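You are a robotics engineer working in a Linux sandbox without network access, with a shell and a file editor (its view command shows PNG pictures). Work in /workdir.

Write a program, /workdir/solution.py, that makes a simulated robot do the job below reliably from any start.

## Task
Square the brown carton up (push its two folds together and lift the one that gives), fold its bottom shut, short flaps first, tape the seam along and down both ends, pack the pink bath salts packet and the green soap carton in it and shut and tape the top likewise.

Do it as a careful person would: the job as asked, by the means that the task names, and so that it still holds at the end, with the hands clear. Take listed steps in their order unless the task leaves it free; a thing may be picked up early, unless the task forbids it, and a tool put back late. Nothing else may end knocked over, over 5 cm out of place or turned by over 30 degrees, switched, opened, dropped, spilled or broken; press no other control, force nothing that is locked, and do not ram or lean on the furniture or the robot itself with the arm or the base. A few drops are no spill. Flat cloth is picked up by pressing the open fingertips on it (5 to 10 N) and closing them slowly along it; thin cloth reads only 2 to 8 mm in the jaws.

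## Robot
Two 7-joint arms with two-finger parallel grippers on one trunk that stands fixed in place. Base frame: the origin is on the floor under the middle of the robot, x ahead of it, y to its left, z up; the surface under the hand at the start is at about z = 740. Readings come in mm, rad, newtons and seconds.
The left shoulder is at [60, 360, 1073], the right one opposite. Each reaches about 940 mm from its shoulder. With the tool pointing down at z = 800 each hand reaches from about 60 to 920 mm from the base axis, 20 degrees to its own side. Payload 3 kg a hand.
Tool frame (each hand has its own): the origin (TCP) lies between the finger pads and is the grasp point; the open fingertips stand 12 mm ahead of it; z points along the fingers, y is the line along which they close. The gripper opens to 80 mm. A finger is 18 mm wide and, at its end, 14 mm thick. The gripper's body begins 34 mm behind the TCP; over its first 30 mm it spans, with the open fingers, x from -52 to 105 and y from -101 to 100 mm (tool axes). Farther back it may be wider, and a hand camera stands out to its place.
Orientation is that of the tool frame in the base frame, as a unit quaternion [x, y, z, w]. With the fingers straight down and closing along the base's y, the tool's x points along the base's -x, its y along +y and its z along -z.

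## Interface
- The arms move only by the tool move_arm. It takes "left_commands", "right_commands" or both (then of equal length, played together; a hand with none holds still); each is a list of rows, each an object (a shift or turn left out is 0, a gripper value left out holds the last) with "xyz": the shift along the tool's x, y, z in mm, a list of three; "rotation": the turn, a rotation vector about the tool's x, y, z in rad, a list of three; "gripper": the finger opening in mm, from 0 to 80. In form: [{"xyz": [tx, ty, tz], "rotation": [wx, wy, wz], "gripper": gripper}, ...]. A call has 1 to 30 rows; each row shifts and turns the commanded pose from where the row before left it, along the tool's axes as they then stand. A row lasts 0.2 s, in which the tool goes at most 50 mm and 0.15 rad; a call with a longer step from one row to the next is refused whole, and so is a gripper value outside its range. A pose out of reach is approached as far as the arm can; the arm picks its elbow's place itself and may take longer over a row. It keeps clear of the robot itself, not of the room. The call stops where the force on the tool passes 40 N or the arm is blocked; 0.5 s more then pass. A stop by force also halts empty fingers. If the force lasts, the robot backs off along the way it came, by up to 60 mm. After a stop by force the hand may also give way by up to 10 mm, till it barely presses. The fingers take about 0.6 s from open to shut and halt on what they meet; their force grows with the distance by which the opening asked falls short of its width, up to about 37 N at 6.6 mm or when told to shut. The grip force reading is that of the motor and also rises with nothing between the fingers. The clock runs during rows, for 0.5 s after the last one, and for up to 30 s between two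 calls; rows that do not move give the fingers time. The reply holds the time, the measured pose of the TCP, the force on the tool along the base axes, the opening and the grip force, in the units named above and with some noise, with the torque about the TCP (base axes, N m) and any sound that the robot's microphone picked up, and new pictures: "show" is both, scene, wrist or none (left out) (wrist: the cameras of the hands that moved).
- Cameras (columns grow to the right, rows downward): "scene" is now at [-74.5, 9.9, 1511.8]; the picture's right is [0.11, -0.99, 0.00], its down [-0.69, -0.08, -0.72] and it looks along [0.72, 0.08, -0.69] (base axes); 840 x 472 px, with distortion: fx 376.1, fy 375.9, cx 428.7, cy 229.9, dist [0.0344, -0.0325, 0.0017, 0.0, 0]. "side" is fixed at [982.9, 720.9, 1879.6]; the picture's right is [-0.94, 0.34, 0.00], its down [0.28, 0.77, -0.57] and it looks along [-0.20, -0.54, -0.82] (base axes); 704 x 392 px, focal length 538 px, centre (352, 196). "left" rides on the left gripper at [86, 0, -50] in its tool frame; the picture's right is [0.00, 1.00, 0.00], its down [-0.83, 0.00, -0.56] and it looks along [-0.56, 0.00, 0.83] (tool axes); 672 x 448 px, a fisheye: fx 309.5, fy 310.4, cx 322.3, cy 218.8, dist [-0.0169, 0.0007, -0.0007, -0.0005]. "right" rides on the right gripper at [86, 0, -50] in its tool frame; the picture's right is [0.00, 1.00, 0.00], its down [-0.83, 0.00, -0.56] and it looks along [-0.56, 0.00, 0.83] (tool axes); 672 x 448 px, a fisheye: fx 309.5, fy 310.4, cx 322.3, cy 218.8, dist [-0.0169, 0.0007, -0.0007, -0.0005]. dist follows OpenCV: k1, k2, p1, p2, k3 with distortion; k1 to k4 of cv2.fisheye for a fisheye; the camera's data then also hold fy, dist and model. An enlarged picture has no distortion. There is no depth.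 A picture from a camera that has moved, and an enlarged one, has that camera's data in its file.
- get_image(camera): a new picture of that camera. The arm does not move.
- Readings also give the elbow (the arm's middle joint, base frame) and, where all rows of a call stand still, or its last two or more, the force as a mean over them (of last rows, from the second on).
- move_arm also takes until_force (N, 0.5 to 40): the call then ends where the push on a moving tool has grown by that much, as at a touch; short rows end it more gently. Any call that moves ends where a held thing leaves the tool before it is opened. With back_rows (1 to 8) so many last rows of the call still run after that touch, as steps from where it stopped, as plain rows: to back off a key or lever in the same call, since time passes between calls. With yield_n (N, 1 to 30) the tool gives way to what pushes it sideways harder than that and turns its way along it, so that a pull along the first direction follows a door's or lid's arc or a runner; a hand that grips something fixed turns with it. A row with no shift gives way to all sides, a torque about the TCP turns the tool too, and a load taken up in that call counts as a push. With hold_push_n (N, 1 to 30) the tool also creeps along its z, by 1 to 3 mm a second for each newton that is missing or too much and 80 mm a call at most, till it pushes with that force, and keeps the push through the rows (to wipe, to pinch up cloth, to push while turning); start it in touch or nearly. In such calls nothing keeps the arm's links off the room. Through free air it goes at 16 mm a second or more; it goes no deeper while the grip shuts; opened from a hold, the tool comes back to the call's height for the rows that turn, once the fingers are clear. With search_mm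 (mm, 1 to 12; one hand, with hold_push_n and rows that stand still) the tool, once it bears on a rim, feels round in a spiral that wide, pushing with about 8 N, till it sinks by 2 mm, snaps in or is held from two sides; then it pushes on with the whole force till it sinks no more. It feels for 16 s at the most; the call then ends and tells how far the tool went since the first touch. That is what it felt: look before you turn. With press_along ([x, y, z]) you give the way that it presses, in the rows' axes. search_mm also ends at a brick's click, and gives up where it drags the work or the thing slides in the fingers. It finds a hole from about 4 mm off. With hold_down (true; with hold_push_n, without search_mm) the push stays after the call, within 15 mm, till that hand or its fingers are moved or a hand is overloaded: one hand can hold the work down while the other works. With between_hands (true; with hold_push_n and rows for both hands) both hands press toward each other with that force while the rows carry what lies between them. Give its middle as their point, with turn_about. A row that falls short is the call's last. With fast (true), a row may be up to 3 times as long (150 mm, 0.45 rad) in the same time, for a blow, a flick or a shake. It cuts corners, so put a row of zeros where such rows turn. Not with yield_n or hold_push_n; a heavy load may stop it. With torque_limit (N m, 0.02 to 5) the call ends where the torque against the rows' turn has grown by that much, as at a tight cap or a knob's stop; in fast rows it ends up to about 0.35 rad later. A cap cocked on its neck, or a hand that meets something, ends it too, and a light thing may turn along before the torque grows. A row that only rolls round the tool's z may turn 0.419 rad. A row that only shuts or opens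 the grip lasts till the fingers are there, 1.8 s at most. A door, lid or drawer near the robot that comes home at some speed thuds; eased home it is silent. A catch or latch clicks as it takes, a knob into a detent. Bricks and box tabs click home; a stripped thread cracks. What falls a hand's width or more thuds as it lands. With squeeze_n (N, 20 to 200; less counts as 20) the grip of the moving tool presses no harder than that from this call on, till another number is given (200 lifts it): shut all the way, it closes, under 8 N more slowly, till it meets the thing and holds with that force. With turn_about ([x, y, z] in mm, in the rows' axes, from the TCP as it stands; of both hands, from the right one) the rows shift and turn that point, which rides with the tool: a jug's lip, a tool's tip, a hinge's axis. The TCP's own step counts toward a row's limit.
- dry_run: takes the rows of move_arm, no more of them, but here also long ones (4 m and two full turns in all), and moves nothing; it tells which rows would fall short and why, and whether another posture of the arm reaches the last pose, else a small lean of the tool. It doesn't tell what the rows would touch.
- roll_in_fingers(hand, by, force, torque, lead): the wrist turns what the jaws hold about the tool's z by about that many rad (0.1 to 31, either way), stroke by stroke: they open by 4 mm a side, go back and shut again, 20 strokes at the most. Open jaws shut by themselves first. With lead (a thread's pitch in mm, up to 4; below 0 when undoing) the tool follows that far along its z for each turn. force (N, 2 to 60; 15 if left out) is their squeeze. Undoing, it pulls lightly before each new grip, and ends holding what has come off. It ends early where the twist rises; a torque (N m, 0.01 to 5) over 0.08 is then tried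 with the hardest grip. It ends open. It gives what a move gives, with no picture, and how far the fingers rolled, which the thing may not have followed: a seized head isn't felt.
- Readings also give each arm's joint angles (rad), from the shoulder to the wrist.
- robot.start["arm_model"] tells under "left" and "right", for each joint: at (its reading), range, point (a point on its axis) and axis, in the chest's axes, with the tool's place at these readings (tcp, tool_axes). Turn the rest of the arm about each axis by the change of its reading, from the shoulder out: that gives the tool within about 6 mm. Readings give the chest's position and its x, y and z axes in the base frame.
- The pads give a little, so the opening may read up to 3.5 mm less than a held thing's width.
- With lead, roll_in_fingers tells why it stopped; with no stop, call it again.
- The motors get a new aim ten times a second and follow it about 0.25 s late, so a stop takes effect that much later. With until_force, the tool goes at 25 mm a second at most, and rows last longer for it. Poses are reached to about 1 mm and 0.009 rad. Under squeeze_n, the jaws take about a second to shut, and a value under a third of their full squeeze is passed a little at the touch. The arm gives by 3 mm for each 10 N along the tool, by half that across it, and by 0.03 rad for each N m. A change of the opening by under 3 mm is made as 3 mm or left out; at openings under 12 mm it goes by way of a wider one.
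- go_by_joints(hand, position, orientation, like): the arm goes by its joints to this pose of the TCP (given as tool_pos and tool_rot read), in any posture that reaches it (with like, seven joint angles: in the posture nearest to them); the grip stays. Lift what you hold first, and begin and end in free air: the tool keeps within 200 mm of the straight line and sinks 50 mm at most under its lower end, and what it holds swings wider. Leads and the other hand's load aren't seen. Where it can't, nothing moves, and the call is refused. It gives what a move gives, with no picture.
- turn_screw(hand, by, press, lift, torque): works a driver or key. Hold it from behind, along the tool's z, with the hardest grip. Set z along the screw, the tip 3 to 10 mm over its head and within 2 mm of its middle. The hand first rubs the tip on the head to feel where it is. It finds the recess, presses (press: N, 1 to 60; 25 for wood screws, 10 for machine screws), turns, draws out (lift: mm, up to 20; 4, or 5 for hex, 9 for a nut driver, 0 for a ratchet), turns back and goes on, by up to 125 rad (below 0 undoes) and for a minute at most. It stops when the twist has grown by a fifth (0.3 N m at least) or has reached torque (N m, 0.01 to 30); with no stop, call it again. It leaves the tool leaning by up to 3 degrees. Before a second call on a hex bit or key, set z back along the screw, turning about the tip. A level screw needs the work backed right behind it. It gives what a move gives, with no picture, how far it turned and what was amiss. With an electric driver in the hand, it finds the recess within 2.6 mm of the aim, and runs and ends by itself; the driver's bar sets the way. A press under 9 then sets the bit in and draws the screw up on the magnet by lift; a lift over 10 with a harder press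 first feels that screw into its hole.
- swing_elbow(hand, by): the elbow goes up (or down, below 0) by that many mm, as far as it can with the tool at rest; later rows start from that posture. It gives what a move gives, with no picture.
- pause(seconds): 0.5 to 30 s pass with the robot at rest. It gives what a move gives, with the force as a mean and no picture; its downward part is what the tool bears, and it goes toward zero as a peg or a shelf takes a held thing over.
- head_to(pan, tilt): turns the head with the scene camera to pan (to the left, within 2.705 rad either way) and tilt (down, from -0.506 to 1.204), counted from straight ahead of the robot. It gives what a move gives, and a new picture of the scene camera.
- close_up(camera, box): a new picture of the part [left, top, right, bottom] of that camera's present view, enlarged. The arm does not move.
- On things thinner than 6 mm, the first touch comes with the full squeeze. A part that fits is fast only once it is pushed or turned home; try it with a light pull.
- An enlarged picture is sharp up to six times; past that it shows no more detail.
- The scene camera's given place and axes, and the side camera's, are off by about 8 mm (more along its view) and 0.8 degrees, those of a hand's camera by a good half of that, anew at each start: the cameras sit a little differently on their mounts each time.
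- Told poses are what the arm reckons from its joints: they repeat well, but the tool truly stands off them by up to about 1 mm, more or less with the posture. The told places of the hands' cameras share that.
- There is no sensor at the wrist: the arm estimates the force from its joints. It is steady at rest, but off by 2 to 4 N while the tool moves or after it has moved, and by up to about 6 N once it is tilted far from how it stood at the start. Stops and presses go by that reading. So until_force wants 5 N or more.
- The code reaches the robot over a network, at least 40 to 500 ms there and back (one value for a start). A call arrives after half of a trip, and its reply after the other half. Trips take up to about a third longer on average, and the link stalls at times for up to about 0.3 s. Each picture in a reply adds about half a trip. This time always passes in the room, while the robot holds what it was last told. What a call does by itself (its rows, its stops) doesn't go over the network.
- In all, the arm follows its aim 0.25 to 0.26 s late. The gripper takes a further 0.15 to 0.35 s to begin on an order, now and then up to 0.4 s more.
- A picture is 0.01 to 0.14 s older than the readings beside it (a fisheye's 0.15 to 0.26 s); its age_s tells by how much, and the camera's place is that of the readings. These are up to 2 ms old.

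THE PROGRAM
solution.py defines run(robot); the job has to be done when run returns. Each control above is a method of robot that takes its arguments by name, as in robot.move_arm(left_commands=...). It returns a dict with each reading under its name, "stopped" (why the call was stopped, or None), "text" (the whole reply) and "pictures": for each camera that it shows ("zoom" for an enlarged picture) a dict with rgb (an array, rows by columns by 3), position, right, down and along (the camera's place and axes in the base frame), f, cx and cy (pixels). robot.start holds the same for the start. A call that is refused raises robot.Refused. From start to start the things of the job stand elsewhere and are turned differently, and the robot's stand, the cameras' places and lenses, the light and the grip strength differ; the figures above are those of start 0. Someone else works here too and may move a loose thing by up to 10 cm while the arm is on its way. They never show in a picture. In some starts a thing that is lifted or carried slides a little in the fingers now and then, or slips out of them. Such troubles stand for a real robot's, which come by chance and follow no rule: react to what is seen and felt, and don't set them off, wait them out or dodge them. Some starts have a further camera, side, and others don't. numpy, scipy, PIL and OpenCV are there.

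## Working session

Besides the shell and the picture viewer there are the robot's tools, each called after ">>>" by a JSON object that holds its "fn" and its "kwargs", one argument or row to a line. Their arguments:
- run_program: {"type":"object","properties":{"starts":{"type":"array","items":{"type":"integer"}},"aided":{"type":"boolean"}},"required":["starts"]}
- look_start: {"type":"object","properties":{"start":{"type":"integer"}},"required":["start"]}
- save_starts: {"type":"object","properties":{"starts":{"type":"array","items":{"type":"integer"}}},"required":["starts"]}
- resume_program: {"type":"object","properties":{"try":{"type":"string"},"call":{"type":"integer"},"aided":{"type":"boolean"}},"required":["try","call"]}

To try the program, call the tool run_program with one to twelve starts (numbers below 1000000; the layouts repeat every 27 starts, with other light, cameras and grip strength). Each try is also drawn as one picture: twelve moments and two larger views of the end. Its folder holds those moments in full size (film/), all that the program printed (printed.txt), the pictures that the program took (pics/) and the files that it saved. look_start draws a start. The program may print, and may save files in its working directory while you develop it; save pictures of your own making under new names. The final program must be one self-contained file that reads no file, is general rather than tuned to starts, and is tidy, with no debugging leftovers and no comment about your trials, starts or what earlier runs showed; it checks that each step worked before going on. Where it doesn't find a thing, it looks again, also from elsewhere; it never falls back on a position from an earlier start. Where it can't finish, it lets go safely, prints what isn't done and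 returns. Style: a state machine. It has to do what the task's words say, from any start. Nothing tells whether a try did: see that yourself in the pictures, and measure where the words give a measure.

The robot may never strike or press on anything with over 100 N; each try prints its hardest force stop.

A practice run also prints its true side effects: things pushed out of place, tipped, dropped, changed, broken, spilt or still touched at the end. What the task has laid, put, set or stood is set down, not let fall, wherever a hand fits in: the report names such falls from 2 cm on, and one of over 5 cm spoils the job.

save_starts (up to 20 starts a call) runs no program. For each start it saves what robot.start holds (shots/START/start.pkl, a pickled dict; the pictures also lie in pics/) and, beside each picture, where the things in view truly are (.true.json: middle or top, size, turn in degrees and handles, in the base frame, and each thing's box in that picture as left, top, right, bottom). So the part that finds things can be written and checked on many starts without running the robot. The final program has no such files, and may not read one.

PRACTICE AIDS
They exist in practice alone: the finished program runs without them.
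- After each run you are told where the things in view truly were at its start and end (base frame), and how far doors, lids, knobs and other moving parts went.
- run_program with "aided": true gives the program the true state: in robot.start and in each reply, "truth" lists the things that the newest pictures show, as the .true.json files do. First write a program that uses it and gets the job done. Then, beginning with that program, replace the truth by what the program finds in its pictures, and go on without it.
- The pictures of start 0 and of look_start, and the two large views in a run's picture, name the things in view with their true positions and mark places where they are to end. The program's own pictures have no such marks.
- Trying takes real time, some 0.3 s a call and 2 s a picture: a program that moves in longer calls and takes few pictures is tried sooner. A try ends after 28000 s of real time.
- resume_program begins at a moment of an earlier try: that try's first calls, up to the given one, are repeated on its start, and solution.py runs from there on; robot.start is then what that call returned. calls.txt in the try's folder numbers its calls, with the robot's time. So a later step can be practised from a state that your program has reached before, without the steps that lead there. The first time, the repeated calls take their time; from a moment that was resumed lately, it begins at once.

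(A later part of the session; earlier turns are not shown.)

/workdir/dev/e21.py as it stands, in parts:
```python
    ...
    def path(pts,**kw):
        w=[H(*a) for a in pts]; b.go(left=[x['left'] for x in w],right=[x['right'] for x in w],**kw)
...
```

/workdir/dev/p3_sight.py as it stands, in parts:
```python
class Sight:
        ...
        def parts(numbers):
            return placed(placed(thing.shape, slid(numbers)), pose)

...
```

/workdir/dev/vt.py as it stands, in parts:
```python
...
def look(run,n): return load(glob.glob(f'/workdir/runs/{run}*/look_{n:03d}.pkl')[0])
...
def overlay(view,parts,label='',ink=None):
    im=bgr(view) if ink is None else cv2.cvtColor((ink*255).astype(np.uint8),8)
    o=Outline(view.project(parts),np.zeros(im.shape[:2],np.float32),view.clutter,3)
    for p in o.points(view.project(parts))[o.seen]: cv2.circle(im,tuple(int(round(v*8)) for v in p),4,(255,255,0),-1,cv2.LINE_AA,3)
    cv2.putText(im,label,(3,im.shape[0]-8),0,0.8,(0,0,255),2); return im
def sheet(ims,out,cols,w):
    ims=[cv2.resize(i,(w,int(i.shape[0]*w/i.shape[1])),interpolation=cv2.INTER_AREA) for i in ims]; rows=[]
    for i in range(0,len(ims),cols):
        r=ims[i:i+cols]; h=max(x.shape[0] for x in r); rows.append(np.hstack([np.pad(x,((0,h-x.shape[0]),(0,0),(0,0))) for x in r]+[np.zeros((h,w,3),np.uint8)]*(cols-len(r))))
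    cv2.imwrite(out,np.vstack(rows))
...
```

View /tmp/m.png

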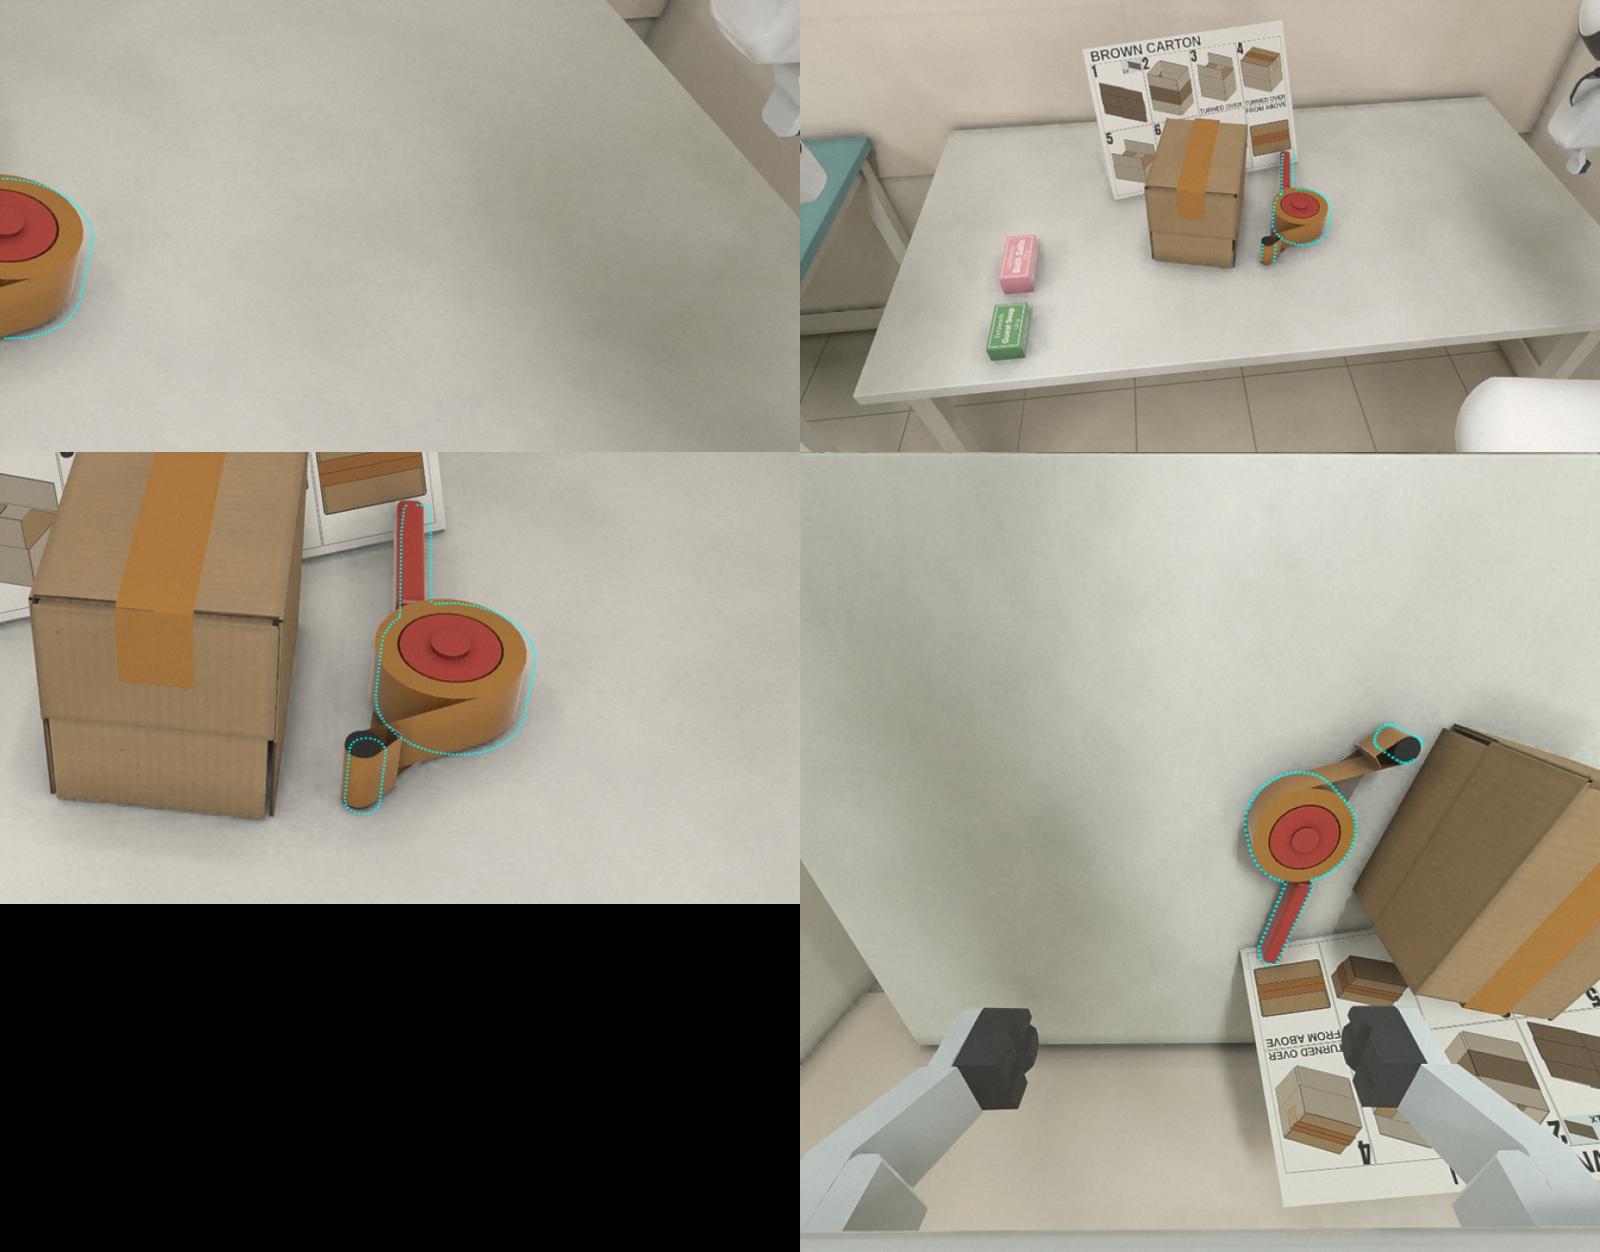

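```bash
cd /workdir; grep -l "left the tool" runs/*/printed.txt | tr '\n' ' '; grep -h "left the tool" runs/0{17,23,41,42,43}*/printed.txt | cut -c1-150; ls runs/023*/film | tail -3; cat > /tmp/a.py <<'E'
import sys; sys.path.insert(0,'/workdir/dev')
from vt import *
d=look('046',204); ims=[overlay(d['views'][0],d['res'].parts())]
f=sorted(glob.glob('/workdir/runs/023*/film/*'))
ims+=[cv2.imread(x) for x in f[-2:]]
sheet(ims,'/tmp/m.png',3,640)
E
python3 /tmp/a.py
```

```text
runs/017_start2/printed.txt runs/023_start2/printed.txt runs/042_start2/printed.txt runs/046_start1/printed.txt STOP row 6 (right hand): the held thing left the tool; the comma
STOP row 15 (right hand): the held thing left the tool; the comm
 return_gun: the arm was stopped: stopped in row 24 (right hand): the held thing left the tool; the commanded pose is now the measured one
TROUBLE the arm was stopped: stopped in row 24 (right hand): the held thing left the tool; the commanded pose is now the measured one #145 [-0.3 -0.7 
09_259s.png
10_274s.png
11_278s.png
```

View /tmp/m.png

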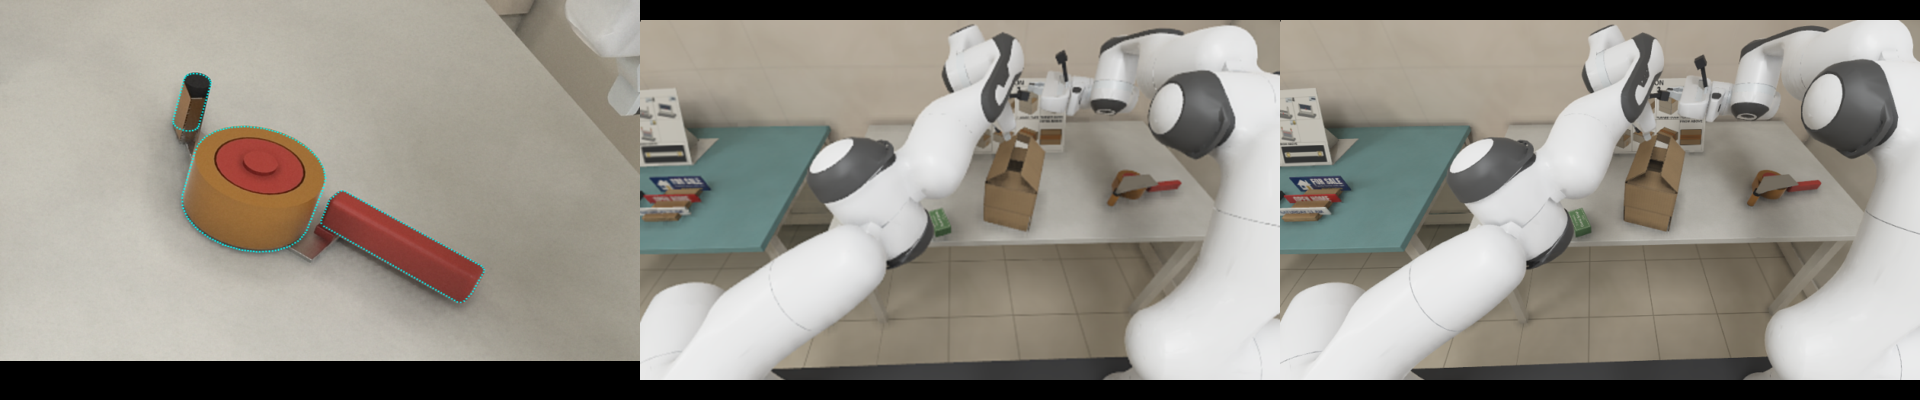

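```bash
cd /workdir/dev; wc -l *.py; cat p1_base.py
```

```text
    12 build.py
   109 dbg.py
    22 e1.py
    20 e10.py
    18 e11.py
    25 e12.py
    19 e13.py
     8 e14.py
    12 e15.py
    17 e16.py
    13 e17.py
     7 e18.py
    11 e19.py
    17 e2.py
    27 e20.py
    20 e21.py
    28 e3.py
     9 e4.py
    14 e5.py
    24 e6.py
    25 e7.py
    24 e8.py
     9 e9.py
    24 kin.py
    24 lay.py
   162 lib.py
    13 mont.py
    13 off.py
   285 p1_base.py
   158 p2_things.py
   239 p3_sight.py
   174 p3a_fit.py
   609 p4_job.py
    50 sim.py
    15 t1.py
    37 truth_sight.py
    29 vt.py
    17 x1.py
  2339 total
"""Square a flat carton up, tape its bottom, pack two packets in it and tape its top.

Lengths are in mm and angles in degrees unless said otherwise; places are in the base frame.
"""
from collections import Counter
from dataclasses import dataclass, replace

import cv2
import numpy as np
from scipy.spatial.transform import Rotation

# ---------------------------------------------------------------- measures

TABLE = 740.0
BOARD = 3.5                         # thickness of the cardboard
LENGTH, WIDTH, HEIGHT = 210.0, 150.0, 101.0     # the carton, inside its creases
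FLAP = 76.2                         # from its crease to its edge
END = LENGTH / 2 + BOARD            # middle of the carton to the outside of an end wall
SIDE = WIDTH / 2 + BOARD            # ... and of a long wall
PACKETS = {'pink': (105.0, 52.0, 42.0), 'green': (90.0, 54.0, 32.0)}

# The tape gun's frame: x to its nose, z up while it lies on its side plate.
GUN_MIDDLE = 29.0                   # height of that frame's origin over the table
GUN_GRASP = np.array([-40.0, -16.5, -3.0])
GUN_ROLLER = np.array([141.0, -51.0, 0.0])
ROLLER_RADIUS = 12.0
BLADE = np.array([-11.0, 25.0])     # from the roller's axis

X, Y, Z = np.eye(3)
HANDS = ('left', 'right')
FINGERTIP = 12.0                    # ahead of the tool's origin

# Headings of the carton's seam: across the robot for the short flaps and for packing,
# nearly straight ahead for the long flaps and for taping.
ACROSS, AHEAD = -90.0, -20.0

# Arm postures without the last joint: hand from above, and hand from the side.
FROM_ABOVE = {'left': (0.3, 0.2, 0.0, 2.0, 0.0, 1.0), 'right': (0.2, 0.3, 0.0, 1.9, 0.0, 0.9)}
FROM_SIDE = {'left': (0.1, 0.9, 0.3, 1.7, 1.8, 1.2), 'right': (-0.2, 0.8, 0.0, 1.9, 1.4, 1.7)}
AT_REST = {'left': (0.2, -0.6, 0.0, 2.6, 0.0, 1.1), 'right': (-0.5, -0.5, 0.0, 2.5, 0.0, 1.1)}
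PARKED = {'left': np.array([400.0, 430.0, 1100.0]), 'right': np.array([400.0, -560.0, 1100.0])}


class Trouble(Exception):
    """A step did not go as it should."""


# ---------------------------------------------------------------- geometry

def vec(*values):
    return np.array(values, float)


def unit(v):
    return v / np.linalg.norm(v)


def cos(degrees):
    return np.cos(np.radians(degrees))


def sin(degrees):
    return np.sin(np.radians(degrees))


def heading(degrees):
    return vec(cos(degrees), sin(degrees), 0)


def bearing(v):
    return np.degrees(np.arctan2(v[1], v[0]))


def wrap(degrees, period=360):
    return (degrees + period / 2) % period - period / 2


def rot(axis, degrees):
    return Rotation.from_rotvec(unit(axis) * np.radians(degrees)).as_matrix()


def frame(z, x):
    """Tool axes with the fingers along z and the camera toward x."""
    z = unit(z)
    x = unit(x - z * (x @ z))
    return np.column_stack([x, np.cross(z, x), z])


def pitched(toward, pitch, camera_up=True):
    """Tool axes pointing in a level direction, dipped by pitch, the fingers side by side."""
    up = Z * cos(pitch) + toward * sin(pitch)
    return frame(toward * cos(pitch) - Z * sin(pitch), up if camera_up else -up)


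def touching(point, axes, part):
    """The pose with these axes that puts a part of the tool at a point."""
    return point - axes @ part, axes


def shifted(pose, by):
    return pose[0] + by, pose[1]


def backed(pose, by):
    """The pose drawn back along the fingers."""
    return shifted(pose, -pose[1][:, 2] * by)


def within(pose, other):
    """The other pose in this one's frame."""
    return pose[1].T @ (other[0] - pose[0]), pose[1].T @ other[1]


def placed(parts, pose):
    return [part @ pose[1].T + pose[0] for part in parts]


# ---------------------------------------------------------------- arms

class Kinematics:
    """One arm, from the joint axes that the robot tells."""

    def __init__(self, model, chest, chest_axes):
        self.zero = vec(*model['at'])
        self.low, self.high = np.array(model['range']).T
        self.points = np.array(model['point']) @ chest_axes + chest
        self.axes = np.array([unit(vec(*a)) for a in model['axis']]) @ chest_axes
        self.tcp = vec(*model['tcp']) @ chest_axes + chest
        self.tool = Rotation.from_matrix((np.array(model['tool_axes']) @ chest_axes).T).as_matrix()

    def forward(self, q):
        """The tool's place and axes, and each joint's place and axis."""
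        turn, shift, points, axes = np.eye(3), np.zeros(3), [], []
        joints = Rotation.from_rotvec(self.axes * (q - self.zero)[:, None]).as_matrix()
        for joint, point, axis in zip(joints, self.points, self.axes):
            points.append(turn @ point + shift)
            axes.append(turn @ axis)
            shift = shift + turn @ (point - joint @ point)
            turn = turn @ joint
        return turn @ self.tcp + shift, turn @ self.tool, np.array(points), np.array(axes)

    def inverse(self, pose, q):
        """Joint angles near q that reach the pose, or None."""
        for i in range(60):
            place, turn, points, axes = self.forward(q)
            error = np.r_[(pose[0] - place) / 300, Rotation.from_matrix(pose[1] @ turn.T).as_rotvec()]
            if np.linalg.norm(error) < 1e-3 and i >= 8:
                break
            jacobian = np.vstack([np.cross(axes, place - points).T / 300, axes.T])
            step = jacobian.T @ np.linalg.solve(jacobian @ jacobian.T + 1e-3 * np.eye(6), error)
            if i < 50:
                inward = 0.02 / (q - self.low + 0.05) ** 2 - 0.02 / (self.high - q + 0.05) ** 2
                step += (np.eye(7) - np.linalg.pinv(jacobian) @ jacobian) @ np.clip(inward, -0.2, 0.2)
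            q = np.clip(q + step * min(1, 0.4 / np.abs(step).max()), self.low + 0.02, self.high - 0.02)
        return q if np.linalg.norm(error) < 5e-3 else None

    def solve(self, pose, posture):
        """Joint angles that reach the pose in about this posture, or None."""
        seeds = [vec(*posture, roll) for roll in np.linspace(self.low[6] + 0.2, self.high[6] - 0.2, 9)]
        seed = max(seeds, key=lambda q: np.trace(self.forward(q)[1].T @ pose[1]))
        return self.inverse(pose, seed)

    def margin(self, pose, posture):
        """How far, in rad, the joints stay from their limits at this pose; below 0 if it is out of reach."""
        q = self.solve(pose, posture)
        return -1.0 if q is None else np.minimum(q - self.low, self.high - q).min()


class Arms:
    """Moves the hands through poses (place, axes) given in the base frame."""

    def __init__(self, robot):
        self.robot = robot
        self.readings = robot.start
        self.aims = {}      # the commanded poses, which differ from the measured ones under load
        chest, axes = vec(*robot.start['chest position']), np.array(robot.start['chest axes'], float)
        self.model = {h: Kinematics(robot.start['arm_model'][h], chest, axes) for h in HANDS}

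    def call(self, control, **arguments):
        try:
            reply = getattr(self.robot, control)(**arguments)
        except self.robot.Refused as refusal:
            raise Trouble(f'{control} was refused: {refusal}')
        if 'left_tool_pos' in reply:
            self.readings = reply
        return reply

    def pose(self, hand):
        return (vec(*self.readings[hand + '_tool_pos']),
                Rotation.from_quat(self.readings[hand + '_tool_rot']).as_matrix())

    def joints(self, hand):
        return vec(*self.readings[hand + '_joint angles'])

    def opening(self, hand):
        return self.readings[hand + '_opening']

    def margin(self, hand, pose):
        return self.model[hand].margin(pose, FROM_ABOVE[hand])

    def is_parked(self, hand):
        return np.linalg.norm(self.pose(hand)[0] - PARKED[hand]) < 10

    def go(self, step=40, turn=0.14, opening=None, rest=0, loaded=False, **options):
        """Moves left= and right= in step through a pose or a list of poses each.

        loaded: go on from the commanded pose, so that a push already made is kept.
        """
        ways = {h: options.pop(h) for h in HANDS if h in options}
        ways = {h: way if isinstance(way, list) else [way] for h, way in ways.items()}
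        at = {h: self.aims[h] if loaded and h in self.aims else self.pose(h) for h in ways}
        rows = {h: [] for h in ways}
        for goals in zip(*ways.values()):
            legs = {h: (goal[0] - at[h][0], Rotation.from_matrix(at[h][1].T @ goal[1]).as_rotvec())
                    for h, goal in zip(ways, goals)}
            count = int(np.ceil(max(max(np.linalg.norm(shift) / step, np.linalg.norm(spin) / turn, 1e-6)
                                    for shift, spin in legs.values())))
            for (h, (shift, spin)), goal in zip(legs.items(), goals):
                axes = at[h][1]
                for _ in range(count):
                    rows[h].append({'xyz': (axes.T @ shift / count).tolist(), 'rotation': (spin / count).tolist()})
                    axes = axes @ Rotation.from_rotvec(spin / count).as_matrix()
                at[h] = goal
        for h in ways:
            rows[h] += [{'xyz': [0, 0, 0]} for _ in range(rest)]
            if opening is not None:
                rows[h][0]['gripper'] = opening
        total = len(next(iter(rows.values())))
        for part in np.array_split(np.arange(total), int(np.ceil(total / 30))):
            reply = self.call('move_arm', **{h + '_commands': [rows[h][i] for i in part] for h in ways}, **options)
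            if reply['stopped']:
                self.aims = {}
                raise Trouble('the arm was stopped: ' + reply['stopped'])
        for h in ways:
            self.aims[h] = at[h]
            place, axes = self.pose(h)
            if (np.linalg.norm(place - at[h][0]) > 20
                    or Rotation.from_matrix(axes.T @ at[h][1]).magnitude() > 0.15):
                self.aims = {}
                raise Trouble(f'the {h} hand fell short of its aim')

    def follow(self, poses, **options):
        """Moves through a list of {hand: pose}."""
        self.go(**{h: [p[h] for p in poses] for h in poses[0]}, **options)

    def swing(self, posture, **options):
        """Moves left= and right= straight through free air, turning the way that the joints allow."""
        goals = {h: options.pop(h) for h in HANDS if h in options}
        ways = {}
        for h, goal in goals.items():
            model, start, place = self.model[h], self.joints(h), self.pose(h)[0]
            end = model.solve(goal, posture[h])
            if end is None:
                raise Trouble(f'the {h} hand cannot reach its aim')
            ways[h] = [(place + (goal[0] - place) * f, model.forward(start + (end - start) * f)[1])
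                       for f in (0.2, 0.4, 0.6, 0.8)] + [goal]
        self.go(**ways, **options)

    def raise_hands(self, by, *hands):
        self.go(**{h: shifted(self.pose(h), Z * by) for h in hands})

    def lower(self, hand, pose, leeway):
        """Sets a held thing down at a pose, or up to leeway above it if it bears sooner."""
        try:
            self.go(**{hand: pose}, step=6, rest=1, until_force=10)
        except Trouble:
            if np.linalg.norm(self.pose(hand)[0] - pose[0]) > leeway:
                raise

    def grip(self, hand, opening, squeeze=200):
        self.call('move_arm', **{hand + '_commands': [{'gripper': opening}]}, squeeze_n=squeeze)
        return self.opening(hand)

    def park(self, *hands):
        """Takes hands that are in free air out of the head camera's way, with the elbows up."""
        goals = {h: (PARKED[h], frame(-Z, -X)) for h in hands or HANDS}
        away = {h: goal for h, goal in goals.items() if not self.is_parked(h)}
        if away:
            self.swing(FROM_ABOVE, **away)
        for hand, (place, axes) in goals.items():
            posture = self.model[hand].solve((place, axes), AT_REST[hand])
            if np.abs(self.joints(hand) - posture).max() > 0.3:
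                self.call('go_by_joints', hand=hand, position=place.tolist(),
                          orientation=Rotation.from_matrix(axes).as_quat().tolist(), like=posture.tolist())
                self.aims.pop(hand, None)
```

```bash
cd /workdir/dev; cat p2_things.py
```

```text
# ---------------------------------------------------------------- the things of the job

def block(xs, ys, zs):
    return np.array([(x, y, z) for x in xs for y in ys for z in zs], float)


def cylinder(x, y, radius, zs):
    return np.array([(x + radius * cos(a), y + radius * sin(a), z) for a in range(0, 360, 15) for z in zs])


def rounded(xs, ys, zs, by):
    """A block with its edges taken off."""
    inner = [np.array(span) + (by, -by) for span in (xs, ys, zs)]
    return np.vstack([block(xs, *inner[1:]), block(inner[0], ys, inner[2]), block(*inner[:2], zs)])


def hand_parts(opening):
    """A hand's body, its camera and its fingers, in the tool's frame."""
    return [block((-25, 31), (-101, 101), (-110, -34)), block((31, 113), (-13, 13), (-85, -47)),
            *(block((-9, 9), (side * opening / 2, side * (opening / 2 + 14)), (-34, FINGERTIP)) for side in (-1, 1))]


@dataclass(frozen=True)
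class Thing:
    """Something on the table: its middle and the heading of its long axis."""
    x: float
    y: float
    yaw: float

    @property
    def along(self):
        return heading(self.yaw)

    @property
    def across(self):
        return heading(self.yaw + 90)

    def at(self, along=0.0, across=0.0, z=TABLE):
        return vec(self.x, self.y, z) + self.along * along + self.across * across

    def apart(self, other):
        return np.hypot(self.x - other.x, self.y - other.y)

    def is_at(self, spot, distance, angle):
        return self.apart(spot) < distance and abs(wrap(self.yaw - spot.yaw)) < angle

    def moved(self, to):
        return replace(self, x=to.x, y=to.y, yaw=to.yaw)


@dataclass(frozen=True)
class Carton(Thing):
    """lie: 'flat', 'lying' (opened, on a long wall), 'down' (bottom up) or 'up'.

    The flap angles are those of the upper flaps, inward from upright: the long ones on the
    side of -across and +across, the short ones at the end of -along and +along.
    """
    lie: str = 'flat'
    corner: float = 90.0
    long: tuple = (0.0, 0.0)
    short: tuple = (0.0, 0.0)

    @property
    def crease(self):
        """Height of the upper edge of the walls."""
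        return TABLE + HEIGHT + (FLAP if self.lie == 'down' else BOARD / 2)

    @property
    def lid(self):
        """Height of the upper flaps' outside when they are shut."""
        return self.crease + BOARD / 2

    def parts(self):
        """Its walls and flaps, each as the corners of a block."""
        corner = 2 if self.lie == 'flat' else self.corner
        if self.lie in ('flat', 'lying'):
            middle, axis = self.at(z=TABLE + BOARD + WIDTH / 2 * sin(corner)), -self.across
        else:
            middle, axis = self.at(z=self.crease - HEIGHT / 2), Z
        lengthways = self.along * LENGTH
        crossways = (self.along * cos(corner) + np.cross(axis, self.along) * sin(corner)) * WIDTH
        walls = [(-crossways, lengthways, 0), (crossways, lengthways, 0),
                 (-lengthways, crossways, BOARD), (lengthways, crossways, BOARD)]
        parts = []
        for (offset, span, sunk), angle in zip(walls, (*self.long, *self.short)):
            hinge, half, thick = unit(span), np.linalg.norm(span) / 2, (-BOARD / 2, BOARD / 2)
            outward = unit(offset - hinge * (offset @ hinge))
            centre = middle + (offset + outward * BOARD) / 2
            parts.append(block((-half, half), (-HEIGHT / 2, HEIGHT / 2), thick) @ [hinge, axis, outward] + centre)
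            for up, bent in ((axis, angle), (-axis, 90 if self.lie == 'up' else 0)):
                axes = [hinge, up * cos(bent) - outward * sin(bent), up * sin(bent) + outward * cos(bent)]
                parts.append(block((3 - half, half - 3), (0, FLAP), thick) @ axes + centre + up * (HEIGHT / 2 - sunk))
        return parts

    def lies(self):
        return ([Carton(self.x, self.y, self.yaw, lie) for lie in ('flat', 'lying')]
                + [replace(self, lie=lie, corner=90) for lie in ('down', 'up')])

    def bulk(self):
        """A block round it, with room for spread flaps."""
        if self.lie in ('flat', 'lying'):
            return Packet(self.x, self.y, self.yaw, (LENGTH + WIDTH, HEIGHT + 2 * FLAP, 8 if self.lie == 'flat' else WIDTH))
        return Packet(self.x, self.y, self.yaw, (2 * END + 2 * FLAP * sin(-min(*self.short, 0)),
                                                 2 * SIDE + 2 * FLAP * sin(-min(*self.long, 0)), self.crease + FLAP - TABLE))


@dataclass(frozen=True)
class Packet(Thing):
    size: tuple = (0.0, 0.0, 0.0)       # along, across and up, as it lies

    @property
    def pose(self):
        return self.at(z=TABLE + self.size[2] / 2), rot(Z, self.yaw)

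    @property
    def shape(self):
        return [block(*[(-side / 2, side / 2) for side in self.size])]

    def parts(self):
        return placed(self.shape, self.pose)

    def lies(self):
        short, middle, long = sorted(self.size)
        return [replace(self, size=size) for size in ((long, middle, short), (long, short, middle), (middle, short, long))]

    def distance(self, points):
        place, axes = self.pose
        return np.linalg.norm(np.maximum(np.abs((points - place) @ axes) - vec(*self.size) / 2, 0), axis=1).min()


@dataclass(frozen=True)
class Gun(Thing):
    plate_up: bool = False

    shape = [rounded((-153, -24), (-28, -7), (-15, 16), 2.7),       # handle
             cylinder(35, 10.5, 54.5, (-24.5, 24.5)),               # roll
             cylinder(*GUN_ROLLER[:2], ROLLER_RADIUS, (-24, 25))]

    @property
    def pose(self):
        side = -1 if self.plate_up else 1
        return self.at(z=TABLE + GUN_MIDDLE), np.column_stack([self.along, self.across * side, Z * side])

    def parts(self):
        return placed(self.shape, self.pose)

    def lies(self):
        return [replace(self, plate_up=up) for up in (False, True)]


@dataclass(frozen=True)
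class Room:
    """The free part of the table: x of its near edge and of what stands behind, y of its left end."""
    near: float
    far: float
    left: float
```

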